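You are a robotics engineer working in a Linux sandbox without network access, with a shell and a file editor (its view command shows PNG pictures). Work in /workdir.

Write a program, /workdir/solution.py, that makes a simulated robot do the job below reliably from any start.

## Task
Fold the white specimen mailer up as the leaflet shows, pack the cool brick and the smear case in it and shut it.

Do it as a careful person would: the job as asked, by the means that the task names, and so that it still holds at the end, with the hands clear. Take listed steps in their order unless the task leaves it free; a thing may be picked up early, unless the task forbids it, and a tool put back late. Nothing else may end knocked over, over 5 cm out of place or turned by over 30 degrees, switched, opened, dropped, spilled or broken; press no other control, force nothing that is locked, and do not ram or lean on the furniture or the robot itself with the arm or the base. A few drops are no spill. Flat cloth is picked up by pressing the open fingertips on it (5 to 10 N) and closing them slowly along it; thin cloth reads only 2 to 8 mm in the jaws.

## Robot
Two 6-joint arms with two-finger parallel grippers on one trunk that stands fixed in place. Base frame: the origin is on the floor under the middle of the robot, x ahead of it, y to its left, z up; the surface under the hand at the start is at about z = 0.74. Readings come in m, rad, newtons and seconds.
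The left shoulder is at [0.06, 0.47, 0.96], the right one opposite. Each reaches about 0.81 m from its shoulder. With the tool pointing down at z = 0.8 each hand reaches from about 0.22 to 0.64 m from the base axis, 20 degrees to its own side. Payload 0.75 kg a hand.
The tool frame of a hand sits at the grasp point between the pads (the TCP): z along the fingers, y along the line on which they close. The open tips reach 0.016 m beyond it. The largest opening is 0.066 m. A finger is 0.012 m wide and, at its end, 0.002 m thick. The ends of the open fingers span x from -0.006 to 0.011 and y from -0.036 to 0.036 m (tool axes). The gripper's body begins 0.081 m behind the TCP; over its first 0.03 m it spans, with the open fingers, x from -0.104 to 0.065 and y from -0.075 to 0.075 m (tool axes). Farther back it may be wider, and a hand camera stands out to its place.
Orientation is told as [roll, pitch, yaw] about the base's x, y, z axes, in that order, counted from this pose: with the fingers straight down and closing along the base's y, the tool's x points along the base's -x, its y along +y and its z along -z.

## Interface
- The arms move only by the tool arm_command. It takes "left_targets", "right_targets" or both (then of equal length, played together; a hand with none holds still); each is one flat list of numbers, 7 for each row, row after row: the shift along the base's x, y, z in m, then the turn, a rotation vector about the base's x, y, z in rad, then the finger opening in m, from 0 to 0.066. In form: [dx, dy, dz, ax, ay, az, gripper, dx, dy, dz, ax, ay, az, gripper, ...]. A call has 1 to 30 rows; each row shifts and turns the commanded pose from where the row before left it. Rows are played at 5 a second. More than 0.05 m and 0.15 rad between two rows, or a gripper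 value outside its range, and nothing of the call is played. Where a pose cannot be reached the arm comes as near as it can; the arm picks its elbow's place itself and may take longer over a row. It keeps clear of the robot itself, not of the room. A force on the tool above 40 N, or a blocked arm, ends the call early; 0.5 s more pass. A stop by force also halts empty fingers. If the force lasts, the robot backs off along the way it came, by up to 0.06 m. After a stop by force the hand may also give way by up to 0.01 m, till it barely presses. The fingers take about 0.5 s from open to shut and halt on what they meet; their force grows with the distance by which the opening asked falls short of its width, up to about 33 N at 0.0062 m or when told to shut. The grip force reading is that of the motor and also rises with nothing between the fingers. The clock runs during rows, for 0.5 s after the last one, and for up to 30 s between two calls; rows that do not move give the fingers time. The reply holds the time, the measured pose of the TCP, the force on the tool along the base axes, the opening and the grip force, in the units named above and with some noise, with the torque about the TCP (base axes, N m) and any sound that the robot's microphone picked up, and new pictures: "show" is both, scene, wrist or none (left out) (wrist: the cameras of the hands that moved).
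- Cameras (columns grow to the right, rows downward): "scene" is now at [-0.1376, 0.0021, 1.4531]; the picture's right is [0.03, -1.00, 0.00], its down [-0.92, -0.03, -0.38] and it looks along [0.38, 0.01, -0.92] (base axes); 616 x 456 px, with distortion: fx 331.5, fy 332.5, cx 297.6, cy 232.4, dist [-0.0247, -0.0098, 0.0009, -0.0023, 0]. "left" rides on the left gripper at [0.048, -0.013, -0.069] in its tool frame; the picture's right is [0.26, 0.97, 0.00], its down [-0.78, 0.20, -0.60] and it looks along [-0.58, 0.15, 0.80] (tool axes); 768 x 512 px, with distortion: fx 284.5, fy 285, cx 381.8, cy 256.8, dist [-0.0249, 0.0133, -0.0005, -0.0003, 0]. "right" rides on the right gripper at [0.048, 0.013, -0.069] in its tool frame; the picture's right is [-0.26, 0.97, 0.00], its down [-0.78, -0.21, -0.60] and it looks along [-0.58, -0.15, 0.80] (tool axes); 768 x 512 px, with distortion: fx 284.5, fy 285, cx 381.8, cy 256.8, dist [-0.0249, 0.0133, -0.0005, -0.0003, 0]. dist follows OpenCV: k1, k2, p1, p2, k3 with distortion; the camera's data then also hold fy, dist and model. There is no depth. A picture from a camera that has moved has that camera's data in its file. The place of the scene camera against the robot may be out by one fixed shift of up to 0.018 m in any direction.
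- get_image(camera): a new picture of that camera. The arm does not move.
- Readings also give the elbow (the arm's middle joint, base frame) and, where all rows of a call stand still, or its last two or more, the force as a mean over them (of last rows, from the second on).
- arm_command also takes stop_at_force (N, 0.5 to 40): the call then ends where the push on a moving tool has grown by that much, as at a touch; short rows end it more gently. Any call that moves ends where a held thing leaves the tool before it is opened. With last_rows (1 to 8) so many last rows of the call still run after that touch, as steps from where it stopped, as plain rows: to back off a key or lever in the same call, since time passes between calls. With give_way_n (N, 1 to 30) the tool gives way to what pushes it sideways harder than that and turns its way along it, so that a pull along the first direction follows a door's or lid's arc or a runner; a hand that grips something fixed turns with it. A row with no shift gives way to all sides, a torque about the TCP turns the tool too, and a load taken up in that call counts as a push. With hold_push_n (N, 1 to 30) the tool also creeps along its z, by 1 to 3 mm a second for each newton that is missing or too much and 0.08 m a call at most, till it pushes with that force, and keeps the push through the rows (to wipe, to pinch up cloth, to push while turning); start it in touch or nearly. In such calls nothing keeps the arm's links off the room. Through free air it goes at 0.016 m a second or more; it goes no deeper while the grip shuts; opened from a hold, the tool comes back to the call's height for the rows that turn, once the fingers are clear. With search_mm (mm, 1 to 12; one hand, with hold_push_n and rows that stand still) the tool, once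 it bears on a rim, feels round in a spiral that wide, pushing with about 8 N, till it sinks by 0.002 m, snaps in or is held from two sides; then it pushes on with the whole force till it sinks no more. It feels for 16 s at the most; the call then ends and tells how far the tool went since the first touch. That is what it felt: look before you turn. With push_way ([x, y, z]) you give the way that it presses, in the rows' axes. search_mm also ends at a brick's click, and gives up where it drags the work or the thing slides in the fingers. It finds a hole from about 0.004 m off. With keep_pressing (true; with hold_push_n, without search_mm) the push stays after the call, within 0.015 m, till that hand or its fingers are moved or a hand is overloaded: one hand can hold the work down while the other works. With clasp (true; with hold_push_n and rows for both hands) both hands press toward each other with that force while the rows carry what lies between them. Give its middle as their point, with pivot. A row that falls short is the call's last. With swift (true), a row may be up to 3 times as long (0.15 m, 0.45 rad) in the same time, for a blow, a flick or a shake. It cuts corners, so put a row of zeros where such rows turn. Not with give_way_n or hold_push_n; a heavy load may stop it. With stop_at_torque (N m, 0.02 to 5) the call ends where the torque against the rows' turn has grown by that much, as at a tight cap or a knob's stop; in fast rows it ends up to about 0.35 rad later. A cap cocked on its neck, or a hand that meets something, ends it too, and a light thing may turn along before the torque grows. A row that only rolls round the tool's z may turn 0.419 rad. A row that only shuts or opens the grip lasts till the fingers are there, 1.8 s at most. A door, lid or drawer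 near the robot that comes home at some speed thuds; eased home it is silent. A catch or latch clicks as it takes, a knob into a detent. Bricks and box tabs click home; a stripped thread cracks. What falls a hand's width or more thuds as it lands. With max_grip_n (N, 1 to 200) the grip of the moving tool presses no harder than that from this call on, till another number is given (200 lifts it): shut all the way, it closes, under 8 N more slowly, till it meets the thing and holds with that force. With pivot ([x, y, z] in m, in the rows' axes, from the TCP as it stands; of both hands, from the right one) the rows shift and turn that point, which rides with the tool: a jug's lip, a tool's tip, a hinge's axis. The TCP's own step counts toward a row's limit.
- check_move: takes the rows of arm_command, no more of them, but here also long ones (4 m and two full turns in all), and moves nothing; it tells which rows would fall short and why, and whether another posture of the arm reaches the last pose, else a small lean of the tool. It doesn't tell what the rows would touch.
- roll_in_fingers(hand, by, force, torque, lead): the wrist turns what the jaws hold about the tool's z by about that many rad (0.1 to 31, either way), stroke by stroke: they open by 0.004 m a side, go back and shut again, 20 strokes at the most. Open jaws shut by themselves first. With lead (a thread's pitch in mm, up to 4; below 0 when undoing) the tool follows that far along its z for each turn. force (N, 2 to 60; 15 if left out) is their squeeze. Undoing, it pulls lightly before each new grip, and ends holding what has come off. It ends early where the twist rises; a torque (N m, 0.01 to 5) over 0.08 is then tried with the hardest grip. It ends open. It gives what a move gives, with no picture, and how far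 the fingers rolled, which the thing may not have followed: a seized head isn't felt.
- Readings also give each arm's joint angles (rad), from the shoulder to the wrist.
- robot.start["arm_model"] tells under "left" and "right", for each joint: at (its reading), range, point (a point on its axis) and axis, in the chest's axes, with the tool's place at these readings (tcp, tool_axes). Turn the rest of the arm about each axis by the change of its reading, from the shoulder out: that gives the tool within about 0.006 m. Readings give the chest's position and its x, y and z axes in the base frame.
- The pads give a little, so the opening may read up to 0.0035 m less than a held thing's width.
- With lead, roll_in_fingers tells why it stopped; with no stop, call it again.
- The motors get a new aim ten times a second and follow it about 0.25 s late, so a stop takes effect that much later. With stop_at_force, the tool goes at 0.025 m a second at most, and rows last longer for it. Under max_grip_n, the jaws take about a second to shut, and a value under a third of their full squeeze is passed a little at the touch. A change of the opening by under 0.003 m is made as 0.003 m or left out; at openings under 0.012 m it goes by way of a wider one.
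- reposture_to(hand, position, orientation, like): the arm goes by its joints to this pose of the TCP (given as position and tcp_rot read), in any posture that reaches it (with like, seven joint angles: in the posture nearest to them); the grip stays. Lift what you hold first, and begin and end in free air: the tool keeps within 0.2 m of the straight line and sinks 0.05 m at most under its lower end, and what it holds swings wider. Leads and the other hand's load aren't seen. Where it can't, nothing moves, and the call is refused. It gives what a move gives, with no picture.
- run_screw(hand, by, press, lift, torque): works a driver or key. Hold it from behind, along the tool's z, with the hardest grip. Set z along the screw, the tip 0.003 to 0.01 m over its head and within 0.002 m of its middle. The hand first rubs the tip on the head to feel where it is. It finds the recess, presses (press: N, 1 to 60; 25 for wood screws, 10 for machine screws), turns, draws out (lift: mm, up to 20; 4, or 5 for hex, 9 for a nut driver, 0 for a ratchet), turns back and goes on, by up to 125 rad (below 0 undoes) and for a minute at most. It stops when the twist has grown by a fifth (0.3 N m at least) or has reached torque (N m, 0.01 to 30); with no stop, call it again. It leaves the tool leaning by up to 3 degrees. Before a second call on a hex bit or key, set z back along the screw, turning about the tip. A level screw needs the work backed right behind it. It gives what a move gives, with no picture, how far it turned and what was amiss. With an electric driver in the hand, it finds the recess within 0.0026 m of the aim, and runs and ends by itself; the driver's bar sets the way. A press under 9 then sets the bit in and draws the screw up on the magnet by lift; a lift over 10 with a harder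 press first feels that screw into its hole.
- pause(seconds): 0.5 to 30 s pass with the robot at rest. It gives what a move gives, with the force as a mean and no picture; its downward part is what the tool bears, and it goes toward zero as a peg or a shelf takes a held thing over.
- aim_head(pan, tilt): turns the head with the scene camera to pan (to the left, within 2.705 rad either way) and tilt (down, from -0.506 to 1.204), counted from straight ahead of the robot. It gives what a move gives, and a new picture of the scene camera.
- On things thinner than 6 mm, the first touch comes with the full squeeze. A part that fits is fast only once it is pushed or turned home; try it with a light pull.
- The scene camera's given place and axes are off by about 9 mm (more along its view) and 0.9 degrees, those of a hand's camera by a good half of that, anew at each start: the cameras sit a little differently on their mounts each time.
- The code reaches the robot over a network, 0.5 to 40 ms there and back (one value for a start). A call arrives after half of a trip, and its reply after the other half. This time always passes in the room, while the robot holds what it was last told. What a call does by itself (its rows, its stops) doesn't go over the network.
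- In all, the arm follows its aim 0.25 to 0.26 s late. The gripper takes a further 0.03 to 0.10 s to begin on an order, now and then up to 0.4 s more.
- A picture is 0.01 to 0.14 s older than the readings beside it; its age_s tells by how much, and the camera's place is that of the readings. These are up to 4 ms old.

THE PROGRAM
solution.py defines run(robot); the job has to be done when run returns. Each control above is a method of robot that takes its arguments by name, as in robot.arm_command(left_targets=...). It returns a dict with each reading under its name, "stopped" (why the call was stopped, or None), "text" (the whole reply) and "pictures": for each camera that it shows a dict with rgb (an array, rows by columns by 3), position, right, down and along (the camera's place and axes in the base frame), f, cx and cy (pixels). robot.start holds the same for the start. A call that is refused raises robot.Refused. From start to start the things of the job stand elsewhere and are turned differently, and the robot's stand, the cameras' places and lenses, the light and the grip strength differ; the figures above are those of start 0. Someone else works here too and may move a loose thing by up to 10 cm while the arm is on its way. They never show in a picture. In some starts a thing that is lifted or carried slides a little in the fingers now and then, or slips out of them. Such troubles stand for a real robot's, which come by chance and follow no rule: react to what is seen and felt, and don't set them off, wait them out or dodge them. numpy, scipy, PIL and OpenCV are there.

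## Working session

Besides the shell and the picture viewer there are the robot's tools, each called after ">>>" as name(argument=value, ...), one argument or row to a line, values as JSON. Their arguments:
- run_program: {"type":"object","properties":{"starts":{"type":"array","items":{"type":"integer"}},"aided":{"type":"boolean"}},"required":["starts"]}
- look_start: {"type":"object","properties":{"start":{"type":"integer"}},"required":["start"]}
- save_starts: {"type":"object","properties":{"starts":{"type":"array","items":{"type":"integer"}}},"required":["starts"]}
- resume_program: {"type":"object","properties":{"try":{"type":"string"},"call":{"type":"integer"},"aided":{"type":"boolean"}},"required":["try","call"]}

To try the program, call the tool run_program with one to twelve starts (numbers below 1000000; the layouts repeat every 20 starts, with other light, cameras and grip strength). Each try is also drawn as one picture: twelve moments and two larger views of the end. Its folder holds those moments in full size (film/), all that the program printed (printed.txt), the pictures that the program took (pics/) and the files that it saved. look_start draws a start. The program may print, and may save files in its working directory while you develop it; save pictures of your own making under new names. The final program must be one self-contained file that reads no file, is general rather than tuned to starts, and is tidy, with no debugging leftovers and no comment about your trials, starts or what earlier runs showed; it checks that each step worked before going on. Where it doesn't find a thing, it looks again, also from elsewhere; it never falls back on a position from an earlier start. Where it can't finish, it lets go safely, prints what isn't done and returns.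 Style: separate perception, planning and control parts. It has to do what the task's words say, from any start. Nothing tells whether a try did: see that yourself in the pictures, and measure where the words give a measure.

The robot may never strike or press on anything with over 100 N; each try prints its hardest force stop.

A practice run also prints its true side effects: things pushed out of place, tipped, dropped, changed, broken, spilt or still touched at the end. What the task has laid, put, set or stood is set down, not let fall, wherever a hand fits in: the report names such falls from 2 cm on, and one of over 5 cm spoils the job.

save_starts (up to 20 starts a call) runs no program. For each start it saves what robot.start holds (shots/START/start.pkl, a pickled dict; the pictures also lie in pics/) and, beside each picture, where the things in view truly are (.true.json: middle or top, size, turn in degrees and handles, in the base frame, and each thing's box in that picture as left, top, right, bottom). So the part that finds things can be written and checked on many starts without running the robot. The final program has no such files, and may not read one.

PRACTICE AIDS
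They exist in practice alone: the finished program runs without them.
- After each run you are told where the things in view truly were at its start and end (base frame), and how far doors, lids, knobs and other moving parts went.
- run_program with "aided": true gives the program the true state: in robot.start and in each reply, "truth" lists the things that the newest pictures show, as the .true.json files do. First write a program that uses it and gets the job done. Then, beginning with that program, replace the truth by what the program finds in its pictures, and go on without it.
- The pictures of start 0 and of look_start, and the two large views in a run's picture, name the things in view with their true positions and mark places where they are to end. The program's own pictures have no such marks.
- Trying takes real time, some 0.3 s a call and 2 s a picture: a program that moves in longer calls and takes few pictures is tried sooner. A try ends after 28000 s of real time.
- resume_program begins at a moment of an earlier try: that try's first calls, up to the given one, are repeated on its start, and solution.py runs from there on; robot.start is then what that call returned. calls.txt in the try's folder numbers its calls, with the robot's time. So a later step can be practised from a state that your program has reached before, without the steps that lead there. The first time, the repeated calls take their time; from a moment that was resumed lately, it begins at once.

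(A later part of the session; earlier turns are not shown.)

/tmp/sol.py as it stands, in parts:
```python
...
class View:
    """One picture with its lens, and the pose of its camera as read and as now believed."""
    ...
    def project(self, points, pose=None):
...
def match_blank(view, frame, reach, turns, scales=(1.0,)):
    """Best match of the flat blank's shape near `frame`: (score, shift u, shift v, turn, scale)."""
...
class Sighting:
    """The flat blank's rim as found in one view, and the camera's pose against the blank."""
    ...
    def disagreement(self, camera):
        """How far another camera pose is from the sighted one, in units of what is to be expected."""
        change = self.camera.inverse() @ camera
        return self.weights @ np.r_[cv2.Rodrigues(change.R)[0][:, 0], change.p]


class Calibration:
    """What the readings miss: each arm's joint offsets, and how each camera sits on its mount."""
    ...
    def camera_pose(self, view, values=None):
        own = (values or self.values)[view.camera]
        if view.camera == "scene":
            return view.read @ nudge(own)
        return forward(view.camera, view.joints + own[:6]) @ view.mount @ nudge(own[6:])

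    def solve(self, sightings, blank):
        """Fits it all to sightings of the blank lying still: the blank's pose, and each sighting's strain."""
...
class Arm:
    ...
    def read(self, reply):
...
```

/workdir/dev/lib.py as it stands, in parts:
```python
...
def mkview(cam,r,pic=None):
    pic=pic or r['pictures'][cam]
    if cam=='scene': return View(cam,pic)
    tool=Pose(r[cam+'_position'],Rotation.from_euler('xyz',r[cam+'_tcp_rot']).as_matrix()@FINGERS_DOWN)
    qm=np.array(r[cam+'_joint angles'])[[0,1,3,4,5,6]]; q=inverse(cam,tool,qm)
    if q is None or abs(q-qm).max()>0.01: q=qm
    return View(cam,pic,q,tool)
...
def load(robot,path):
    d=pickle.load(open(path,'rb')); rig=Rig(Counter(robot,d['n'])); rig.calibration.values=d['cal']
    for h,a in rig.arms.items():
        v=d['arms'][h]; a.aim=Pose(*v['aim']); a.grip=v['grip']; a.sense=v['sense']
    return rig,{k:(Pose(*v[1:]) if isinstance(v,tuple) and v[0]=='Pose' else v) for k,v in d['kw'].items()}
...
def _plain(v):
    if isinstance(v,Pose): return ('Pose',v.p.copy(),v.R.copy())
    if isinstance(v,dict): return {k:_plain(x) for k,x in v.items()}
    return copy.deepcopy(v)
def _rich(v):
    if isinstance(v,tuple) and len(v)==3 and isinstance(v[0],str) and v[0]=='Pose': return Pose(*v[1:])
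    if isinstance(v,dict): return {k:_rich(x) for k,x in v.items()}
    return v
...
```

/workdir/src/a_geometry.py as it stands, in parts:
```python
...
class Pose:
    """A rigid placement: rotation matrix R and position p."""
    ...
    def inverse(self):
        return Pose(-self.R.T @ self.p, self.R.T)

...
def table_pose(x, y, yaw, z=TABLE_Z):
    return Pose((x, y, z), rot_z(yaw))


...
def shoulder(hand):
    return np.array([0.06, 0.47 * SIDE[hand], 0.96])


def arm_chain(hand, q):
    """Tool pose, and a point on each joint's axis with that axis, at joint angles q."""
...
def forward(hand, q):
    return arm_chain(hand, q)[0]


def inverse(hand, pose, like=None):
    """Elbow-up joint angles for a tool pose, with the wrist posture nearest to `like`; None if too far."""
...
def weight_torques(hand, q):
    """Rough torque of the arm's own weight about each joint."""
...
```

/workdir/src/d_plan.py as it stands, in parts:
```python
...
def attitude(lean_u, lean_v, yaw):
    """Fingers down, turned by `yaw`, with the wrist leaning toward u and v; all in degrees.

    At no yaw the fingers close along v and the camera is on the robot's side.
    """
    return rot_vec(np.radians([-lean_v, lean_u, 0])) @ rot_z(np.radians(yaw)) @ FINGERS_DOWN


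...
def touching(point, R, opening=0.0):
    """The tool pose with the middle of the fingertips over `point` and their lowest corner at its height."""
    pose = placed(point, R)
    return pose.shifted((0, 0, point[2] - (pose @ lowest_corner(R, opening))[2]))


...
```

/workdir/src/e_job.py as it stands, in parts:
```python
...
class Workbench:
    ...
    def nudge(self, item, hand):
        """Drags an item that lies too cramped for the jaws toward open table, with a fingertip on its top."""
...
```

```bash
cd /workdir && cat > /tmp/t.py <<'EOF'
import os; os.chdir('/tmp')
exec(open('/workdir/dev/lib.py').read())
for r in sorted(glob.glob('/workdir/runs/08[26]_*')):
    out=[]
    for f in sorted(glob.glob(r+'/m_*.pkl')):
        d=_rich(pickle.load(open(f,'rb')))
        if set(d['creases'])=={'back','lid'} and len(out)<5:
            out.append(f"#{f[-7:-4]} back={d['A'].get('back')} lid={d['A'].get('lid')} z={d['O']['box']['centre'][2]*1000:.0f}")
    print(r[-11:],*out,sep=' | ')
EOF
python3 /tmp/t.py; grep -E "^@(5|6|7|8|9|1[0-6])[0-9] " runs/086_start8/printed.txt | cut -c1-220; head -3 runs/086_start8/printed.txt runs/086_start15/printed.txt
```

```text
/082_start0 | #096 back=5.0 lid=None z=742 | #115 back=17.9 lid=None z=742 | #136 back=None lid=None z=741
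082_start10 | #116 back=-0.0 lid=None z=742 | #136 back=4.3 lid=None z=742 | #156 back=16.4 lid=None z=742 | #177 back=None lid=None z=741
082_start15 | #091 back=-0.0 lid=None z=741 | #094 back=-0.0 lid=None z=741 | #097 back=-0.0 lid=None z=741 | #100 back=-0.0 lid=None z=741 | #103 back=-0.0 lid=None z=741
/082_start4 | #083 back=-0.0 lid=None z=742 | #102 back=4.0 lid=None z=742 | #121 back=17.2 lid=None z=742 | #142 back=None lid=None z=741
/082_start7 | #116 back=5.1 lid=None z=742 | #136 back=18.3 lid=None z=742 | #157 back=None lid=None z=741
/082_start8
/086_start1 | #101 back=-0.0 lid=None z=742 | #119 back=4.5 lid=None z=742 | #150 back=None lid=None z=742 | #171 back=None lid=None z=741
086_start10 | #114 back=-0.0 lid=None z=742 | #133 back=4.1 lid=None z=742 | #151 back=None lid=None z=742 | #172 back=None lid=None z=741
086_start13 | #124 back=5.7 lid=None z=742 | #145 back=None lid=None z=741
086_start14 | #082 back=-0.0 lid=None z=742 | #100 back=13.1 lid=None z=752 | #108 back=13.1 lid=None z=752 | #116 back=13.1 lid=None z=752 | #124 back=13.2 lid=None z=752
086_start15 | #110 back=0.5 lid=None z=742 | #129 back=4.2 lid=None z=742 | #148 back=16.9 lid=None z=742 | #170 back=None lid=None z=741
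/086_start8 | #134 back=6.8 lid=None z=742 | #156 back=None lid=None z=741
@50 find cool brick:
@51 find smear case:
@52 set cool brick aside: #54 1mm 1°; z -0.9, #61 59mm 0°; #64 1mm 0°; z -0.8, #71 56mm 1°; #74 0mm 2°; z 0.1, #81 60mm 2°; #84 1mm 2°; z -0.9,Setback while trying to set the cool brick aside: the left hand finds no grip
@88 set smear case aside: #90 6mm 4°; z -0.3, #100 3mm 0°;
@100 crease back wall: z -1.9 -0.3, #115 303 19 -14°; z -2.2, z -0.0, #134 303 18 -14° back=6 lid=-1;
@134 crease back wall AGAIN: z -1.7, #156 304 18 -13° back=37 lid=2;
@156 crease front wall: z -3.2 -0.3, #169 405 2 -2°; z -1.8, #192 405 4 -4° front=32 back=36 lid=4;
==> runs/086_start8/printed.txt <==

@0 find mailer: 14 strains max 10.5
@50 find cool brick:

==> runs/086_start15/printed.txt <==

@0 find mailer: 15 strains max 3.8
@50 find cool brick:
```

```bash
cd /workdir && cat src/b_perception.py; ls runs/086_start8/pics | grep png | head -40 | tr '\n' ' '; ls runs/086_start8/pics | wc -l
```

```text
# ======================================================================================
# Perception
# ======================================================================================

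class View:
    """One picture with its lens, and the pose of its camera as read and as now believed."""

    def __init__(self, camera, picture, joints=None, tool=None):
        self.camera, self.joints = camera, joints
        self.focal = np.array([picture["f"], picture.get("fy", picture["f"])], float)
        self.centre = np.array([picture["cx"], picture["cy"]], float)
        self.dist = np.array(picture.get("dist", np.zeros(5)), float)
        axes = np.array([picture["right"], picture["down"], picture["along"]], float).T
        self.read = Pose(picture["position"], Rotation.from_matrix(axes).as_matrix())
        self.mount = None if tool is None else tool.inverse() @ self.read
        self.pose = self.expected = self.read
        self.hands = {}
        self.raw = np.asarray(picture["rgb"])

    @cached_property
    def rgb(self):
        return cv2.GaussianBlur(self.raw.astype(np.float32), (0, 0), 0.7)

    @cached_property
    def tints(self):
        """The warmth of the table and of white card in this picture."""
        spots = np.mgrid[0.2:0.65:60j, -0.45:0.45:120j, TABLE_Z:TABLE_Z:1j].reshape(3, -1).T
        colours = sample(self.rgb, self.project(spots)[None])[0]
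        return tints(colours)

    def whiteness(self, rgb):
        """The brightness of card; it falls to nothing on the blue table and on brown cut edges."""
        table, card = np.exp(self.tints)
        red, blue = rgb[..., 0], rgb[..., 2]
        return np.maximum(np.minimum((red - table * blue) / max(card - table, 0.15), 2 * blue - red / card), 0)

    def shows(self, points):
        """Which points are in the picture, and behind neither the robot's deck nor a hand."""
        pixels, local = self.project(points), self.pose.inverse() @ points
        seen = ((pixels > 8) & (pixels < np.array(self.raw.shape[1::-1]) - 8)).all(1)
        seen &= np.linalg.norm(local[:, :2], axis=1) < 1.7 * local[:, 2]
        rays = points - self.pose.p
        if self.camera == "scene":
            seen &= self.pose.p[2] + rays[:, 2] * (PLATFORM_FRONT - 0.01 - self.pose.p[0]) / rays[:, 0] > PLATFORM_TOP - 0.01
        for hand, (tool, opening) in self.hands.items():
            eye, local = tool.inverse() @ self.expected.p, tool.inverse() @ points
            for solid in hand_solids(hand, round(opening / MM)):
                seen &= ~solid.hides(eye, local)
        return seen

    def project(self, points, pose=None):
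        pose = pose or self.pose
        local = (points - pose.p) @ pose.R
        depth = np.maximum(local[..., 2], 1e-3)
        x, y = local[..., 0] / depth, local[..., 1] / depth
        k1, k2, p1, p2, k3 = self.dist
        r2 = np.minimum(x * x + y * y, 3.0)
        radial = 1 + r2 * (k1 + r2 * (k2 + r2 * k3))
        bent = np.stack([x * radial + 2 * p1 * x * y + p2 * (r2 + 2 * x * x),
                         y * radial + p1 * (r2 + 2 * y * y) + 2 * p2 * x * y], -1)
        return bent * self.focal + self.centre

    def rays(self, pixels):
        lens = np.array([[self.focal[0], 0, self.centre[0]], [0, self.focal[1], self.centre[1]], [0, 0, 1]])
        flat = cv2.undistortPoints(np.asarray(pixels, float).reshape(-1, 1, 2), lens, self.dist)[:, 0]
        return np.c_[flat, np.ones(len(flat))] @ self.pose.R.T

    def on_level(self, pixels, z):
        rays = self.rays(pixels)
        return self.pose.p + rays * ((z - self.pose.p[2]) / rays[:, 2])[:, None]

    def top_view(self, frame, us, vs, height):
        """The picture as laid on a plane of `frame`; rows run along u, columns along v."""
        u, v = np.meshgrid(us, vs, indexing="ij")
        return sample(self.rgb, self.project(frame @ np.stack([u, v, np.full_like(u, height)], -1)))


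def sample(image, pixels):
    grid = np.clip(pixels, -50, 5000).astype(np.float32)
    return cv2.remap(image, grid[..., 0], grid[..., 1], cv2.INTER_LINEAR, borderMode=cv2.BORDER_CONSTANT)


def warmth(rgb):
    """Red against blue: about 0 on card, clearly negative on the table, whatever the shade."""
    return np.log((rgb[..., 0] + 6) / (rgb[..., 2] + 6))


def tints(rgb):
    """The warmth of the table and of card, among colours that hold both."""
    grey, warm = rgb.mean(-1), warmth(rgb)
    lit = grey >= 0.42 * np.percentile(grey, 97)
    return np.percentile(warm[lit], 25), np.median(warm[rgb[..., 0] >= np.percentile(rgb[..., 0], 97)])


def card_or_table(rgb):
    """+1 where a top view shows card, -1 where it shows the table, 0 elsewhere."""
    grey, warm = rgb.mean(-1), warmth(rgb)
    lit = grey > 0.42 * np.percentile(grey, 97)
    if lit.sum() < 50:
        return np.zeros(grey.shape, np.float32)
    cold, white = np.percentile(warm[lit], 15), np.median(warm[rgb[..., 0] >= np.percentile(rgb[..., 0], 96)])
    split = (cold + white) / 2
    return (lit * np.where(warm > split, 1.0 * (warm < white + 0.2), -1.0)).astype(np.float32)


def match_blank(view, frame, reach, turns, scales=(1.0,)):
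    """Best match of the flat blank's shape near `frame`: (score, shift u, shift v, turn, scale)."""
    cell, half = 4 * MM, 0.32
    grid = np.arange(-half - reach, half + reach, cell)
    seen = card_or_table(view.top_view(frame, grid, grid, CARD))
    size = int(2 * half / cell)
    best = (-np.inf,)
    for scale in scales:
        for turn in turns:
            shape = np.zeros((size, size), np.uint8)
            for panel in PANELS.values():
                corners = (panel.outline @ rot_z(turn)[:2, :2].T * scale + half) / cell
                cv2.fillPoly(shape, [np.round(corners[:, ::-1] * 16).astype(np.int32)], 1, shift=4)
            template = 2 * shape.astype(np.float32) - cv2.dilate(shape, np.ones((11, 11), np.uint8))
            _, top, _, (column, row) = cv2.minMaxLoc(cv2.matchTemplate(seen, template, cv2.TM_CCORR))
            score = top / np.abs(template).sum() * scale
            if score > best[0]:
                best = (score, row * cell - reach, column * cell - reach, turn, scale)
    return best


def rim_samples(step=4 * MM):
    """Points along the free rim of each panel in the flat blank, with the outward direction."""
    samples = {}
    for name, panel in PANELS.items():
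        found = []
        for a, b in zip(panel.outline, np.roll(panel.outline, -1, 0)):
            length = np.linalg.norm(b - a)
            if length < 9 * MM:
                continue
            count = max(1, int((length - 3 * MM) / step))
            along = (b - a) / length
            for distance in 1.5 * MM + (np.arange(count) + 0.5) / count * (length - 3 * MM):
                found.append(np.r_[a + distance * along, along[1], -along[0]])
        samples[name] = np.array(found).reshape(-1, 4)
    return samples


def flat_rim():
    """The flat blank's outer rim: points on its upper face, and outward directions."""
    rim = np.vstack(list(rim_samples().values()))
    covered = np.zeros(len(rim), bool)
    for panel in PANELS.values():
        covered |= inside_polygon(panel.outline, rim[:, :2] + 6 * MM * rim[:, 2:])
    rim = rim[~covered]
    return np.c_[rim[:, :2], np.full(len(rim), CARD)], np.c_[rim[:, 2:], np.zeros(len(rim))]


FLAT_RIM, FLAT_OUTWARD = flat_rim()


def image_normals(view, points, along, outward, pose=None):
    """Pixels of edge points and the edge's outward unit normal in the picture."""
    pixels = view.project(points, pose)
    tangent = view.project(points + MM * along, pose) - pixels
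    normals = tangent[:, ::-1] * (1, -1) / (np.linalg.norm(tangent, axis=1, keepdims=True) + 1e-9)
    sense = np.sign(((view.project(points + MM * outward, pose) - pixels) * normals).sum(1))
    return pixels, normals * sense[:, None]


def strongest_step(strength, allowed, offsets, radius):
    """For each row of a profile, the offset of its best allowed peak, and that peak's height."""
    rows = np.arange(len(strength))
    peaks = np.zeros(strength.shape, bool)
    peaks[:, 1:-1] = (strength[:, 1:-1] >= strength[:, :-2]) & (strength[:, 1:-1] >= strength[:, 2:])
    score = strength * (peaks & allowed) * np.exp(-0.5 * (offsets / radius) ** 2)
    k = np.clip(score.argmax(1), 1, len(offsets) - 2)
    a, b, c = strength[rows, k - 1], strength[rows, k], strength[rows, k + 1]
    fine = np.clip(0.5 * (a - c) / np.minimum(a - 2 * b + c, -1e-3), -1, 1)
    return offsets[k] + fine * (offsets[1] - offsets[0]), b * (score[rows, k] > 0)


def card_edges(rgb, pixels, normals, radius):
    """Finds the step from card to table along each normal: the pixels, and which were found."""
    offsets = np.arange(-radius - 5, radius + 5.01, 0.5)
    profile = sample(rgb, pixels[:, None] + offsets[None, :, None] * normals[:, None])
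    inner, outer = profile[:, 4:-16], profile[:, 20:]
    strength = profile[:, 9:-11, 0] - profile[:, 11:-9, 0]
    allowed = ((warmth(inner) - warmth(outer) > 0.2) & (inner[..., 0] > 1.25 * outer[..., 0])
               & (outer[..., 2] > 0.42 * inner[..., 2]))
    offset, height = strongest_step(strength, allowed, offsets[10:-10], radius)
    return pixels + offset[:, None] * normals, height > 5


class Sighting:
    """The flat blank's rim as found in one view, and the camera's pose against the blank."""

    def __init__(self, view, blank):
        self.view = view
        _, du, dv, turn, scale = match_blank(view, blank, 0.12, np.radians(np.arange(-9, 9.1, 3)), (0.93, 1.0, 1.07))
        relative = (blank @ table_pose(du, dv, turn, 0)).inverse() @ view.pose
        self.camera = Pose(relative.p / scale, relative.R)
        rgb, along = view.rgb, np.cross((0, 0, 1), FLAT_OUTWARD)
        for radius in (20, 12, 8, 5, 3, 3):
            pixels, normals = image_normals(view, FLAT_RIM, along, FLAT_OUTWARD, self.camera)
            found, ok = card_edges(rgb, pixels, normals, radius)
            self.points, self.pixels, self.normals = FLAT_RIM[ok], found[ok], normals[ok]
            fit = least_squares(
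                lambda x: np.r_[self.misfit(self.camera @ nudge(x)), radius * x[:3], 10 * radius * x[3:]],
                np.zeros(6), loss="cauchy", f_scale=max(0.4, radius / 6), x_scale=0.01, max_nfev=15)
            self.camera = self.camera @ nudge(fit.x)
        misfit = self.misfit(self.camera)
        close = np.abs(misfit) < 0.7
        self.good = close.sum() > max(90, 0.75 * len(misfit))
        slopes = np.array([(self.misfit(self.camera @ nudge(1e-5 * e)) - misfit)[close] / 1e-5 for e in np.eye(6)])
        doubt = np.linalg.inv(slopes @ slopes.T / 0.7 ** 2 + np.eye(6)) + np.diag([0.0012] * 3 + [0.0003] * 3) ** 2
        self.weights = np.linalg.cholesky(np.linalg.inv(doubt)).T

    def misfit(self, camera):
        return ((self.view.project(self.points, camera) - self.pixels) * self.normals).sum(1)

    def disagreement(self, camera):
        """How far another camera pose is from the sighted one, in units of what is to be expected."""
        change = self.camera.inverse() @ camera
        return self.weights @ np.r_[cv2.Rodrigues(change.R)[0][:, 0], change.p]


class Calibration:
    """What the readings miss: each arm's joint offsets, and how each camera sits on its mount."""

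    SPREAD = np.r_[[0.03, 0.015, 0.015, 0.06, 0.06, 0.06], [0.007] * 3, [0.004] * 3]

    def __init__(self):
        self.values = {"left": np.zeros(12), "right": np.zeros(12), "scene": np.zeros(6)}

    def offsets(self, hand):
        return self.values[hand][:6]

    def camera_pose(self, view, values=None):
        own = (values or self.values)[view.camera]
        if view.camera == "scene":
            return view.read @ nudge(own)
        return forward(view.camera, view.joints + own[:6]) @ view.mount @ nudge(own[6:])

    def solve(self, sightings, blank):
        """Fits it all to sightings of the blank lying still: the blank's pose, and each sighting's strain."""
        def unpack(x):
            return {"left": x[:12], "right": x[12:24], "scene": x[24:30]}, blank @ table_pose(*x[30:34])

        def strains(x):
            values, pose = unpack(x)
            return np.array([s.disagreement(pose.inverse() @ self.camera_pose(s.view, values)) for s in sightings])

        spread = np.r_[self.SPREAD, self.SPREAD, [0.015] * 3, [0.012] * 3, 0.05, 0.05, 0.1, 0.0005]
        x, trust = np.zeros(len(spread)), np.ones(len(sightings))
        for _ in range(4):
            x = least_squares(lambda y: np.r_[(strains(y) * trust[:, None]).ravel(), y / spread], x,
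                              x_scale=spread, max_nfev=8).x
            strain = np.sqrt((strains(x) ** 2).mean(1))
            trust = 1 / np.sqrt(1 + (strain / 1.5) ** 2)
        self.values, pose = unpack(x)
        return pose, strain
000_left.png 000_right.png 000_scene.png 004_scene.png 006_scene.png 010_left.png 013_left.png 017_left.png 021_left.png 024_left.png 028_left.png 032_left.png 037_right.png 041_right.png 044_right.png 048_right.png 051_right.png 055_right.png 058_right.png 061_scene.png 062_scene.png 063_scene.png 065_left.png 075_left.png 079_left.png 088_left.png 092_left.png 101_left.png 105_left.png 112_right.png 124_right.png 130_scene.png 139_scene.png 140_left.png 141_right.png 144_scene.png 160_scene.png 161_left.png 162_right.png 165_scene.png 352
```

```bash
cd /workdir && cat runs/086_start8/pics/010_left.json | head -c 900; cat > dev/sv.py <<'EOF'
"""python3 dev/sv.py RUN START [draw]: repeats the survey from a run's pictures"""
import os,sys; os.chdir('/tmp')
exec(open('/workdir/dev/lib.py').read())
def survey_of(run,start):
    st=pickle.load(open(f'/workdir/shots/{start}/start.pkl','rb'))
    mounts={h:mkview(h,st).mount for h in HANDS}
    views=[]
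    for f in sorted(glob.glob(f'/workdir/runs/{run}/pics/*.png'))[4:19]:
        cam=f[:-4].split('_')[-1]; p=json.load(open(f[:-4]+'.json')); p['rgb']=cv2.imread(f)[...,::-1]
        v=View(cam,p)
        if cam!='scene':
            tool=v.read@mounts[cam].inverse(); v=View(cam,p,inverse(cam,tool),tool)
        views.append(v)
    return views
if __name__=='__main__':
    views=survey_of(sys.argv[1],sys.argv[2]); middle=table_pose(0.35,0,0)
    _,du,dv,turn,_=match_blank(views[0],middle,0.3,np.radians(np.arange(-60,61,4))); blank=middle@table_pose(du,dv,turn,0)
    S=[Sighting(v,blank) for v in views]; G=[s for s in S if s.good]
    c=Calibration(); b,strain=c.solve(G,blank)
    print([(len(s.points),bool(s.good)) for s in S]); print(strain,b.p*1000)
    for h in HANDS: print(h,np.degrees(c.values[h][:9]),c.values[h][9:]*1000)
    if len(sys.argv)>3:
        ims=[]
        for s in S[1:8] if sys.argv[3]=='left' else S[8:]:
            im=np.ascontiguousarray(s.view.raw[...,::-1])
            for p in s.view.project(FLAT_RIM,s.camera): cv2.circle(im,tuple(int(x) for x in p),1,(0,0,255),-1)
            for p in s.pixels: cv2.circle(im,tuple(int(x) for x in p),2,(0,255,0),-1)
            ims.append(cv2.resize(im[::-1,::-1],None,fx=0.55,fy=0.55,interpolation=cv2.INTER_AREA))
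        ims+=[ims[0]*0]*2
        cv2.imwrite('/tmp/sv.png',np.vstack([np.hstack(ims[k:k+3]) for k in (0,3,6)]))
EOF
python3 dev/sv.py 086_start8 8 left
```

```text
{"position": [0.2623, 0.0477, 1.0009], "right": [-0.6894, 0.7243, -0.0087], "down": [0.5753, 0.5548, 0.601], "along": [0.4402, 0.4094, -0.7992], "f": 284.5, "cx": 381.8, "cy": 256.8, "fy": 285.0, "dist": [-0.0249, 0.0133, -0.0005, -0.0003, 0], "model": "radial", "age_s": 0.102}[(216, True), (140, True), (177, True), (108, True), (182, True), (242, True), (91, False), (175, True), (123, True), (179, True), (162, True), (192, True), (253, True), (121, True), (149, True)]
[ 0.16  1.66  1.05  1.73  2.78  1.01 10.48  0.32  0.24  0.37  0.27  0.27  0.4   0.92] [267.02 -24.6  739.71]
left [ 0.47  0.68 -0.12 -3.7   2.17 -1.07  0.09  0.07  0.03] [ 3.62 -1.02  2.32]
right [ 0.53  0.02  0.04 -0.27 -0.27  2.43  0.44 -0.17 -0.12] [ 3.6  -3.07 -3.88]
```

View /tmp/sv.png

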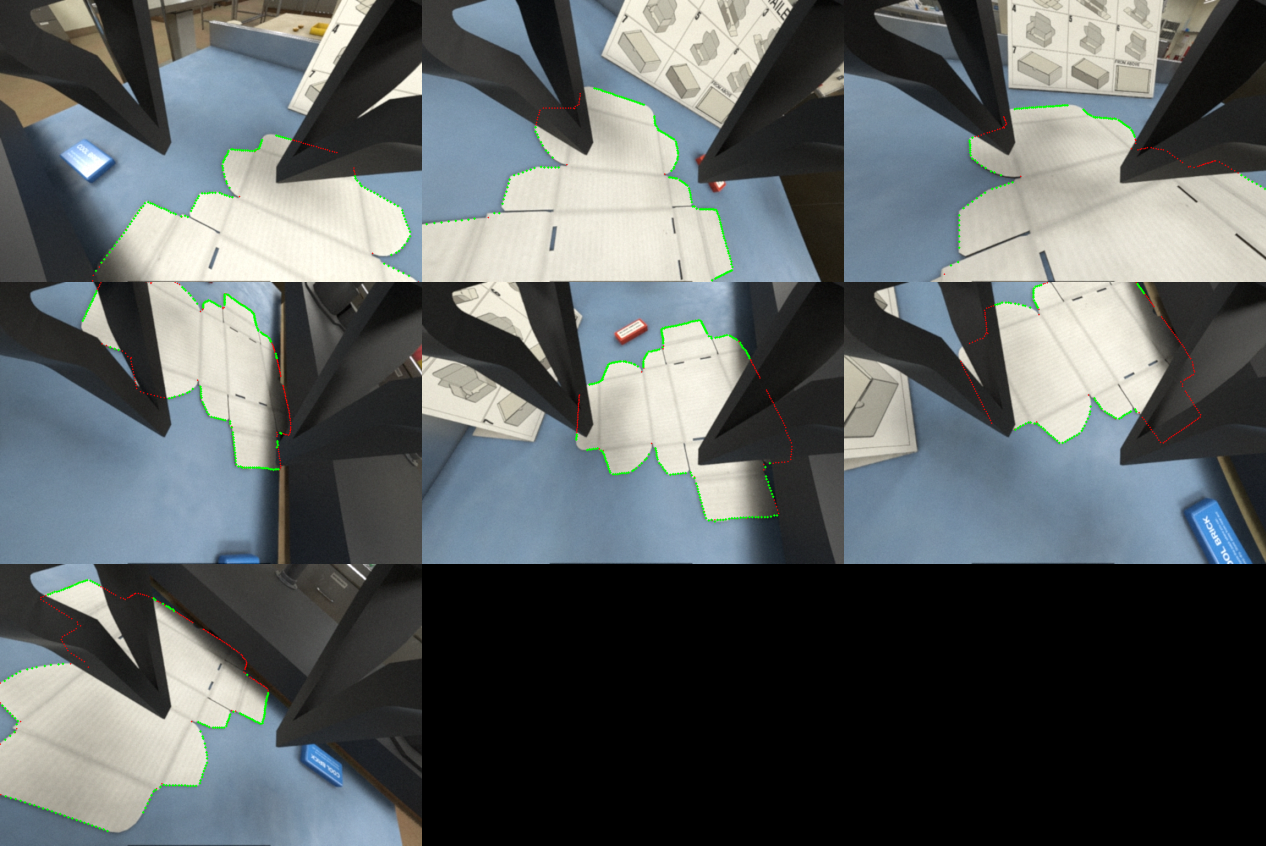

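```bash
cd /workdir && cat > /tmp/t.py <<'EOF'
__name__='x'; exec(open('/workdir/dev/sv.py').read())
for run,start in [('086_start8',8),('086_start15',15),('086_start10',10),('086_start13',13),('086_start1',1)]:
    views=survey_of(run,start); middle=table_pose(0.35,0,0)
    _,du,dv,turn,_=match_blank(views[0],middle,0.3,np.radians(np.arange(-60,61,4))); blank=middle@table_pose(du,dv,turn,0)
    S=[Sighting(v,blank) for v in views]; G=[s for s in S if s.good or len(s.points)>85]
    c=Calibration(); b,strain=c.solve(G,blank); print(run,strain,b.p*1000)
    pickle.dump(_plain(dict(S={i:dict(cam=s.view.camera,q=s.view.joints,mount=s.view.mount,read=s.view.read,camera=s.camera,weights=s.weights) for i,s in enumerate(G)},blank=blank)),open(f'/tmp/sv_{start}.pkl','wb'))
    for h in HANDS:
        if max(st for s,st in zip(G,strain) if s.view.camera==h)<1.8: continue
        print(h,np.degrees(c.values[h][:6]))
        for s,st in zip(G,strain):
            if s.view.camera!=h: continue
            tool=b@s.camera@(s.view.mount@nudge(c.values[h][6:])).inverse()
            q=inverse(h,tool); print('  ',np.degrees(q-s.view.joints-c.values[h][:6]),s.view.joints,weight_torques(h,q)[1:5],round(st,1))
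EOF
python3 /tmp/t.py
```

```text
086_start8 [ 0.15  1.87  1.35  1.71  1.74  1.34  1.36 11.4   0.33  0.26  0.39  0.32  0.26  0.42  0.95] [265.97 -23.97 739.78]
left [ 0.52  0.53  0.1  -3.68  2.14 -0.88]
   [ 0.21 -0.47  0.86 -0.17 -0.72  0.12] [ 1.02  0.38  1.47 -0.01  1.28  1.53] [ 7.37  3.76  0.06 -0.03] 1.9
   [ 0.11 -0.07  0.28  0.07 -0.52 -0.14] [0.83 0.28 1.8  0.63 0.7  0.41] [ 6.83  3.76 -0.27  0.18] 1.4
   [-0.15 -0.04  0.3  -0.11 -0.28 -0.07] [ 1.08  0.41  1.82 -0.18  0.6   0.9 ] [7.14 3.35 0.1  0.22] 1.7
   [ 0.04 -0.11 -0.08 -0.    0.01  0.22] [ 0.56  0.57  1.49  0.28  1.57 -1.09] [ 7.66  3.06 -0.16 -0.45] 1.7
   [ 0.08  0.09 -0.02 -0.03  0.1  -0.01] [ 0.99  0.36  1.43 -0.19  1.46 -0.56] [ 7.26  3.73  0.22 -0.14] 1.3
   [ 0.1   0.47 -1.14 -0.27  0.89 -0.15] [ 0.79  0.77  0.95 -0.23  1.69 -1.27] [ 9.14  3.64  0.25 -0.28] 1.4
   [-0.63 -4.88 10.08  0.76 -4.77  1.51] [ 0.86  1.09  0.3  -0.14  2.08 -1.99] [ 9.79  3.63  0.15 -0.32] 11.4
086_start15 [0.05 0.62 2.04 3.87 2.11 2.52 0.92 2.62 0.59 0.5  0.54 0.77 0.7  0.28 0.5 ] [340.4  -28.41 740.41]
left [ 0.17 -0.27 -0.4  -0.94  1.41 -1.1 ]
   [-0.35  0.12 -0.44  0.39  0.4  -0.48] [ 1.02  0.4   1.45 -0.    1.29  1.52] [ 7.5   3.83  0.01 -0.01] 0.6
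   [-0.26  0.06 -0.1   0.33  0.5  -0.44] [0.84 0.28 1.81 0.63 0.69 0.42] [ 6.81  3.82 -0.3   0.19] 2.0
   [ 0.04 -0.09 -0.33  0.91  0.33 -0.84] [ 1.08  0.41  1.82 -0.18  0.6   0.89] [7.16 3.45 0.07 0.25] 3.9
   [ 0.05  0.12  0.2  -0.09 -0.2  -0.11] [ 0.55  0.56  1.5   0.28  1.56 -1.08] [ 7.63  3.11 -0.2  -0.42] 2.1
   [-0.3  -0.1  -0.09  0.24 -0.11 -0.39] [ 0.99  0.36  1.42 -0.19  1.47 -0.57] [ 7.24  3.79  0.17 -0.1 ] 2.5
   [-0.06 -0.16  0.39  0.13 -0.38 -0.  ] [ 0.8   0.77  0.97 -0.23  1.68 -1.27] [ 9.06  3.68  0.21 -0.24] 0.9
   [-0.18 -2.18  4.24  0.58 -2.33  0.62] [ 0.86  1.04  0.36 -0.14  2.06 -1.99] [ 9.78  3.64  0.11 -0.28] 2.6
086_start10 [0.05 1.22 2.07 1.06 1.33 1.3  0.95 0.89 0.98 2.19 1.07 1.57 1.29 1.53 1.34] [333.   -74.13 740.73]
left [-2.02 -0.35 -0.18  4.14  1.66 -0.35]
   [-0.17 -0.07  0.15  0.07 -0.09 -0.34] [ 1.02  0.38  1.47 -0.    1.27  1.53] [ 7.38  3.82 -0.06 -0.  ] 1.2
   [-0.2   0.18 -0.42  0.12  0.65 -0.02] [0.83 0.28 1.8  0.63 0.7  0.41] [ 6.85  3.84 -0.34  0.15] 2.1
   [ 0.02 -0.02 -0.07  0.25  0.11 -0.17] [ 1.08  0.41  1.82 -0.18  0.6   0.9 ] [7.14 3.42 0.04 0.25] 1.1
   [-0.06  0.27 -0.36 -0.07  0.27 -0.02] [ 0.55  0.56  1.49  0.28  1.56 -1.09] [ 7.67  3.13 -0.27 -0.42] 1.3
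   [-0.03 -0.29  0.49  0.06 -0.46 -0.  ] [ 0.99  0.36  1.42 -0.19  1.47 -0.56] [ 7.19  3.77  0.1  -0.11] 1.3
   [-0.   -0.11  0.26  0.06 -0.32  0.07] [ 0.79  0.77  0.96 -0.23  1.69 -1.26] [ 9.06  3.67  0.14 -0.25] 1.0
   [-0.03 -1.63  3.28  0.13 -1.7   0.22] [ 0.86  1.09  0.27 -0.15  2.1  -2.  ] [ 9.86  3.6   0.05 -0.3 ] 0.9
right [-0.79 -0.38  0.25  1.82 -0.62 -3.18]
   [-0.08  0.01  0.08 -0.06 -0.05 -0.16] [ 0.9   0.16  1.8  -0.01  1.16  1.41] [ 5.97  3.68 -0.02  0.02] 1.0
   [-0.2   0.1  -0.2   0.2   0.58 -0.18] [0.66 0.11 2.05 0.72 0.73 0.17] [ 5.57  3.63 -0.34  0.08] 2.2
   [-0.05 -0.05  0.04  0.44 -0.06 -0.47] [ 0.96  0.22  2.13 -0.13  0.47  0.75] [5.75 3.13 0.02 0.29] 1.1
   [-0.09  0.24 -0.23 -0.08  0.16 -0.12] [ 0.38  0.45  1.69  0.19  1.51 -1.25] [ 6.9   2.93 -0.16 -0.43] 1.6
   [-0.18 -0.19  0.24  0.14 -0.32 -0.23] [ 0.86  0.14  1.75 -0.2   1.35 -0.67] [ 5.81  3.71  0.13 -0.07] 1.3
   [-0.06 -0.16  0.41  0.09 -0.53  0.03] [ 0.67  0.54  1.37 -0.27  1.48 -1.35] [ 7.92  3.55  0.19 -0.2 ] 1.5
   [ 0.01 -0.37  0.65  0.03 -0.42  0.12] [ 0.75  0.65  1.11 -0.16  1.7  -2.04] [ 8.52  3.65  0.11 -0.26] 1.3
086_start13 [0.21 0.75 1.34 0.69 1.34 1.02 0.68 0.92 1.1  2.24 2.25 1.51 1.67 1.64 1.59] [359.03  36.2  740.64]
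right [-1.54 -0.51  0.22  4.2  -0.26 -1.46]
   [-0.1   0.21 -0.2  -0.08  0.19 -0.21] [1.01 0.37 1.49 0.01 1.28 1.51] [ 7.34  3.81 -0.06  0.01] 1.1
   [-0.21  0.14 -0.27  0.28  0.63 -0.2 ] [0.83 0.27 1.82 0.63 0.69 0.41] [ 6.77  3.85 -0.32  0.17] 2.2
   [-0.07 -0.12  0.08  0.65 -0.11 -0.73] [ 1.08  0.4   1.84 -0.17  0.59  0.88] [7.06 3.42 0.03 0.28] 2.3
   [-0.04  0.28 -0.22 -0.08  0.16 -0.1 ] [ 0.55  0.55  1.51  0.27  1.56 -1.09] [ 7.6   3.12 -0.26 -0.4 ] 1.5
   [-0.23 -0.26  0.38  0.18 -0.43 -0.33] [ 0.98  0.35  1.44 -0.19  1.46 -0.57] [ 7.15  3.8   0.1  -0.08] 1.7
   [-0.06 -0.26  0.64  0.11 -0.65 -0.04] [ 0.79  0.76  0.98 -0.23  1.68 -1.27] [ 9.02  3.69  0.14 -0.23] 1.6
   [-0.04 -1.44  2.82  0.18 -1.57  0.25] [ 0.86  1.02  0.41 -0.14  2.03 -1.99] [ 9.77  3.67  0.05 -0.27] 1.6
086_start1 [0.29 0.34 0.41 0.36 0.65 0.34 0.4  0.38 0.42 0.87 1.81 1.13 0.81 0.91 1.06] [303.45  48.12 740.05]
right [-1.18  0.11  0.06  0.9   1.25  0.88]
   [ 0.07 -0.03  0.08 -0.06 -0.1   0.04] [ 1.02  0.39  1.46 -0.    1.29  1.52] [ 7.44  3.81 -0.01 -0.01] 0.4
   [ 0.03 -0.09  0.31  0.26 -0.39 -0.27] [0.84 0.28 1.81 0.62 0.69 0.43] [ 6.81  3.8  -0.3   0.18] 0.9
   [-0.06  0.03  0.24 -0.31 -0.28  0.25] [ 1.08  0.41  1.82 -0.17  0.6   0.89] [7.16 3.38 0.07 0.24] 1.8
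   [-0.06 -0.05 -0.07  0.07  0.1   0.02] [ 0.56  0.56  1.49  0.28  1.57 -1.09] [ 7.64  3.1  -0.23 -0.43] 1.1
   [ 0.12 -0.1   0.25 -0.12 -0.18  0.14] [ 0.99  0.36  1.42 -0.19  1.47 -0.56] [ 7.25  3.76  0.15 -0.12] 0.8
   [ 0.06  0.16 -0.42 -0.13  0.29 -0.02] [ 0.79  0.76  0.97 -0.24  1.68 -1.27] [ 9.07  3.66  0.19 -0.26] 0.9
   [ 0.08 -0.19  0.39 -0.15 -0.13 -0.06] [ 0.86  1.09  0.28 -0.15  2.1  -1.99] [ 9.91  3.59  0.1  -0.3 ] 1.1
```

```bash
cd /workdir && cat > /tmp/t.py <<'EOF'
__name__='x'; exec(open('/workdir/dev/sv.py').read())
from types import SimpleNamespace as NS
def loadS(start):
    d=_rich(pickle.load(open(f'/tmp/sv_{start}.pkl','rb'))); G=[]
    for s in d['S'].values():
        o=Sighting.__new__(Sighting); o.view=NS(camera=s['cam'],joints=s['q'],mount=s['mount'],read=s['read']); o.camera=s['camera']; o.weights=s['weights']; G.append(o)
    return G,d['blank']
G,blank=loadS(8)
used=_rich(pickle.load(open('/workdir/runs/086_start8/states.pkl','rb'))[100])['cal']
P=table_pose(0.405,0,0)@touching(mm(0,175,2.8),attitude(0,28,90),OPEN); q=inverse('left',P)-used['left'][:6]
for drop in [None]+[[k] for k in range(1,8)]+[[6,7],[4,7],[1,7]]:
    c=Calibration(); b,st=c.solve([s for k,s in enumerate(G) if not drop or k not in drop],blank)
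    print(drop,st[:8],b.p*1000,(forward('left',q+c.values['left'][:6])@TIP-P@TIP)*1000,np.degrees(c.values['left'][:6]))
for s in G[1:8]:
    print((table_pose(0.270,-0.028,np.radians(16))@s.camera).p*1000-c.camera_pose(s.view).p*1000)
EOF
python3 /tmp/t.py; python3 - <<'EOF'
import pickle,numpy as np
for e in pickle.load(open('/workdir/runs/086_start8/log.pkl','rb'))[:14]: print(e['n'],e['moved'],e['left']['q'].round(3),e['left']['F'],e['ok'])
EOF
```

```text
None [ 0.15  1.87  1.35  1.71  1.74  1.34  1.36 11.4 ] [265.97 -23.97 739.78] [-1.11  0.23  0.34] [ 0.52  0.53  0.1  -3.68  2.14 -0.88]
[1] [ 0.14  1.79  1.64  1.17  1.06  1.36 10.89  0.3 ] [264.99 -23.83 739.91] [-2.08  0.9  -0.1 ] [ 0.5   0.5   0.29 -3.66  2.13 -0.71]
[2] [ 0.15  2.58  1.19  1.39  1.06  1.32 11.63  0.29] [265.53 -24.21 739.99] [-1.63  0.51  0.1 ] [ 0.51  0.52  0.2  -3.61  2.14 -0.8 ]
[3] [ 0.15  2.    0.98  1.63  1.43  1.36 11.18  0.32] [266.04 -24.12 739.8 ] [-0.99  0.06 -0.12] [ 0.56  0.62  0.04 -3.74  2.09 -0.82]
[4] [ 0.16  1.17  0.97  1.72  1.2   2.16 10.7   0.33] [267.29 -24.62 739.74] [ 0.33 -0.21  0.11] [ 0.47  0.71 -0.19 -3.72  2.17 -1.14]
[5] [ 0.15  1.71  1.14  1.79  1.67  1.32 11.42  0.32] [265.91 -24.03 739.73] [-1.02 -0.21  0.92] [ 0.55  0.48  0.05 -3.7   2.21 -0.82]
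[6] [ 0.16  1.66  1.05  1.73  2.78  1.01 10.48  0.32] [267.02 -24.6  739.71] [ 0.01 -0.02  0.08] [ 0.47  0.68 -0.12 -3.7   2.17 -1.07]
[7] [0.15 1.87 1.58 1.63 1.5  1.41 1.21 0.35] [265.64 -23.71 739.8 ] [-1.54  0.43  0.49] [ 0.53  0.46  0.21 -3.67  2.11 -0.84]
[6, 7] [0.15 1.85 1.5  1.61 1.83 1.12 0.32 0.25] [266.03 -24.08 739.78] [-1.15  0.33  0.33] [ 0.52  0.51  0.15 -3.64  2.09 -0.92]
[4, 7] [0.16 1.07 1.19 1.69 1.24 1.76 0.35 0.27] [266.74 -24.2  739.77] [-0.48 -0.03  0.38] [ 0.52  0.58 -0.02 -3.72  2.13 -1.06]
[1, 7] [0.14 2.09 1.33 1.03 1.05 1.3  0.31 0.26] [264.78 -23.6  739.91] [-2.4   1.2   0.03] [ 0.5   0.42  0.41 -3.62  2.08 -0.71]
[ 2.32 -2.76 -0.49]
[ 4.98 -4.43 -1.31]
[ 6.6  -2.54 -1.09]
[ 7.91 -5.78  0.31]
[ 6.92 -5.31 -0.05]
[ 7.87 -7.6   1.81]
[ 5.72  2.03 -2.72]
1 ['right'] [0.749 0.291 1.463 0.002 1.403 0.745] [ 1.5 -2.6  1.6] None
2 ['left'] [ 0.283 -0.346  2.101  0.011  1.369  0.281] [ 3.8 -0.6  1.6] None
6 ['left'] [ 1.023  0.383  1.473 -0.007  1.279  1.527] [-2.   3.7  0.1] None
9 ['left'] [0.832 0.281 1.799 0.63  0.703 0.412] [ 3.  -2.9 -0.4] None
12 ['left'] [ 1.083  0.408  1.819 -0.178  0.599  0.897] [-0.3 -0.6  1.2] None
15 ['left'] [ 0.557  0.569  1.487  0.276  1.569 -1.088] [-4.8  2.3  0.1] None
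18 ['left'] [ 0.988  0.359  1.428 -0.19   1.465 -0.56 ] [-0.3 -1.3 -3.1] None
21 ['left'] [ 0.791  0.771  0.953 -0.232  1.696 -1.273] [-5.2  5.9 -1.3] None
24 ['left'] [ 0.861  1.087  0.286 -0.141  2.091 -1.991] [ 2.  -0.8  0.1] None
27 ['left'] [ 2.800e-01 -3.360e-01  2.115e+00 -1.000e-03  1.367e+00  2.800e-01] [ 2.7 -0.9  0.4] None
28 ['right'] [ 2.800e-01 -3.370e-01  2.116e+00 -1.000e-03  1.367e+00  2.840e-01] [ 3.5 -1.1  1.2] None
31 ['right'] [ 2.800e-01 -3.370e-01  2.116e+00 -1.000e-03  1.367e+00  2.840e-01] [ 2.9 -1.1  2. ] None
34 ['right'] [ 2.800e-01 -3.370e-01  2.116e+00 -1.000e-03  1.367e+00  2.840e-01] [ 3.3 -1.   1.3] None
37 ['right'] [ 2.800e-01 -3.370e-01  2.116e+00 -1.000e-03  1.367e+00  2.840e-01] [ 3.5 -0.5  1.5] None
```

```bash
cd /workdir && cat > /tmp/t2.py <<'EOF'
exec(open('/tmp/t.py').read().split('G,blank=loadS(8)')[0])
def fit(G,blank,feat,sd):
    n=len(sd)
    def cam(v,x):
        if v.camera=='scene': return v.read@nudge(x[24:30])
        k=HANDS.index(v.camera); own=x[12*k:12*k+12]; e=x[34+n*k:34+n*k+n]
        return feat(v,v.joints+own[:6],e)@v.mount@nudge(own[6:])
    def st(x):
        b=(blank@table_pose(*x[30:34])).inverse(); return np.array([s.disagreement(b@cam(s.view,x)) for s in G])
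    spread=np.r_[Calibration.SPREAD,Calibration.SPREAD,[0.015]*3,[0.012]*3,.05,.05,.1,.0005,sd,sd]
    r=least_squares(lambda y:np.r_[st(y).ravel(),y/spread],np.zeros(len(spread)),x_scale=spread,max_nfev=10)
    return r.x,np.sqrt((st(r.x)**2).mean(1)),2*r.cost,(blank@table_pose(*r.x[30:34])).p*1000
q0=np.array([.8,.4,1.5,0,1.3,0])
def tq(v):
    t=weight_torques(v.camera,v.joints); T,pts,ax=arm_chain(v.camera,v.joints); return t
M={'none':(lambda v,q,e:forward(v.camera,q),[]),
 'gain':(lambda v,q,e:forward(v.camera,q+e*(q-q0)),[0.01]*6),
 'flex':(lambda v,q,e:forward(v.camera,q+e*tq(v)),[0.003]*3+[0.03]*3),
 'play':(lambda v,q,e:forward(v.camera,q+e*np.tanh(tq(v)/0.05)),[0.01]*6),
 'base':(lambda v,q,e:Pose(shoulder(v.camera))@nudge(e)@Pose(-shoulder(v.camera))@forward(v.camera,q),[0.01]*3+[0.004]*3)}
for start in (8,15,10,13,1):
    G,blank=loadS(start)
    for k,(f,sd) in M.items():
        x,s,c,b=fit(G,blank,f,sd); print(start,k,round(c),s.round(1)[1:],b.round(1),(x[34:]*1000).round(0))
EOF
python3 /tmp/t2.py
```

```text
8 none 579 [3.2 1.3 2.7 3.3 2.3 3.5 6.7 0.3 0.5 0.3 0.3 0.4 0.4 0.7] [267.8 -26.1 739.8] []
8 gain 438 [3.3 1.6 2.  2.1 3.  3.6 4.8 0.3 0.6 0.4 0.5 0.5 0.4 0.6] [268.1 -27.3 739.8] [-21.  -8.  -8.   4.   1.  -6.   4.  -0.  -1.  -0.  -2.   0.]
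8 flex 556 [3.5 1.6 2.5 2.9 2.3 3.7 6.4 0.3 0.5 0.2 0.2 0.4 0.4 0.6] [268.  -25.8 739.6] [-0.  0.  1. -5. 10. -0. -0. -0. -0. -1.  1.  0.]
8 play 551 [3.4 1.7 2.5 3.3 2.1 3.6 6.3 0.3 0.5 0.3 0.3 0.4 0.4 0.7] [268.2 -26.3 739.7] [-0.  7. -5. -2.  2.  0.  0. -0.  1.  0.  1.  0.]
8 base 569 [3.2 1.3 2.6 3.3 2.3 3.5 6.6 0.2 0.4 0.3 0.2 0.3 0.4 0.7] [267.5 -26.1 739.9] [ 7.  5. -1. -1.  0.  2.  0. -1.  1.  1. -1.  0.]
15 none 236 [0.9 1.9 3.2 2.1 2.3 1.1 2.8 0.7 0.8 0.7 1.  0.9 0.4 0.6] [340.7 -29.2 740.2] []
15 gain 203 [1.  1.9 2.9 2.1 2.2 1.  2.3 0.6 0.6 0.9 0.9 0.7 0.5 0.5] [339.2 -29.1 740.3] [ 3.  7.  4. -5.  3. -2.  6.  1. -1. -1. -1.  0.]
15 flex 222 [1.  2.1 3.2 1.8 2.  0.9 2.7 0.7 0.8 0.7 1.  0.9 0.4 0.6] [340.2 -28.8 740.2] [-0.  1. -2.  8. -3.  0.  0. -0.  0.  1.  1.  0.]
15 play 221 [0.9 1.8 3.2 2.  2.2 1.  2.7 0.7 0.7 0.7 0.9 0.8 0.4 0.6] [340.8 -29.1 739.9] [-0. -1. -3.  2.  1.  0.  0. -2.  2.  1.  1.  0.]
15 base 31 [0.2 0.4 0.4 0.5 0.6 0.3 0.6 0.5 0.3 0.3 0.5 0.4 0.2 0.5] [340.3 -28.3 740. ] [-3. 21. -0.  0.  1. -0. -1. -1.  1. -1. -1. -1.]
10 none 172 [1.3 1.8 1.1 1.2 1.5 1.1 1.  1.1 1.8 1.1 1.4 1.4 1.5 1.3] [332.9 -73.9 741.2] []
10 gain 146 [0.8 1.4 1.1 1.5 1.1 0.9 1.  0.9 1.4 1.  1.8 0.9 1.4 1.3] [331.1 -74.3 741.4] [ 7.  3.  0. -1. -2. -0.  6.  3. -3. -1. -5.  0.]
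10 flex 165 [1.2 1.7 1.2 1.4 1.3 1.  1.  1.  1.7 1.1 1.6 1.1 1.5 1.4] [332.4 -74.  741.2] [-0.  0. -1.  1.  4. -0.  0.  1. -0.  2.  2.  0.]
10 play 146 [1.2 1.6 1.2 1.3 1.3 0.9 0.9 1.  1.4 1.3 1.5 1.2 1.3 1.2] [333.2 -73.9 740.7] [ 0. -2. -1.  1.  2.  0.  0. -2.  1.  1.  3.  0.]
10 base 31 [0.8 0.6 0.6 0.2 0.4 0.3 0.4 0.5 0.2 0.3 0.2 0.5 0.4 0.6] [330.8 -73.2 740. ] [-4.  2.  3.  0.  4. -1.  6.  0. -0.  0. -4. -1.]
13 none 185 [0.9 1.5 0.8 1.4 1.3 0.9 1.2 1.2 1.8 1.9 1.3 1.5 1.6 1.6] [358.9  36.7 740.9] []
13 gain 158 [0.8 1.1 1.2 1.3 0.9 0.9 1.  1.  1.5 1.6 1.5 1.3 1.3 1.5] [357.   37.2 741.1] [10.  2. -2. -1. -4.  1.  3.  3. -0. -1. -2. -1.]
13 flex 177 [0.9 1.4 1.  1.4 1.1 0.8 1.1 1.1 1.7 1.9 1.3 1.3 1.4 1.7] [358.3  36.6 740.9] [-0.  0.  1.  2.  4.  0. -0.  0. -1.  3.  2.  0.]
13 play 171 [0.9 1.4 0.9 1.4 1.2 0.8 1.1 1.1 1.6 1.9 1.3 1.4 1.4 1.6] [359.1  36.7 740.5] [-0. -2.  2.  1.  2.  0.  0. -3.  1.  1.  2.  0.]
13 base 36 [0.6 0.4 0.3 0.4 0.4 0.5 0.3 0.4 0.3 0.5 0.3 0.5 0.4 0.6] [357.3  35.3 740. ] [-1. -4.  2.  1.  3. -0.  6.  7. -2.  1. -4. -1.]
1 none 69 [0.3 0.4 0.4 0.6 0.4 0.4 0.4 0.6 0.9 1.6 1.1 0.9 0.9 1.1] [303.4  48.1 740.1] []
1 gain 62 [0.3 0.4 0.3 0.6 0.4 0.4 0.3 0.7 0.8 1.5 1.  0.8 0.9 1. ] [303.3  48.5 740.1] [ 3.  2.  1. -1. -0.  0.  1. -0.  1.  4. -0.  1.]
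1 flex 63 [0.3 0.4 0.4 0.6 0.3 0.4 0.4 0.5 0.8 1.5 1.1 0.8 0.8 1.1] [303.6  48.4 740.1] [-0.  0. -0.  2.  1. -0.  0. -0. -0. -6.  1.  0.]
1 play 65 [0.3 0.4 0.4 0.6 0.3 0.4 0.4 0.6 0.8 1.6 1.  0.8 0.9 1.1] [303.5  48.3 740.2] [-0.  1. -0.  0. -0.  0.  0.  1.  0. -1.  0.  0.]
1 base 32 [0.3 0.4 0.4 0.4 0.2 0.3 0.4 0.6 0.5 0.4 0.5 0.5 0.6 0.4] [303.1  48.2 740. ] [ 3.  1. -2. -1. -0.  0. -0. -9. -2.  2. -2. -0.]
```

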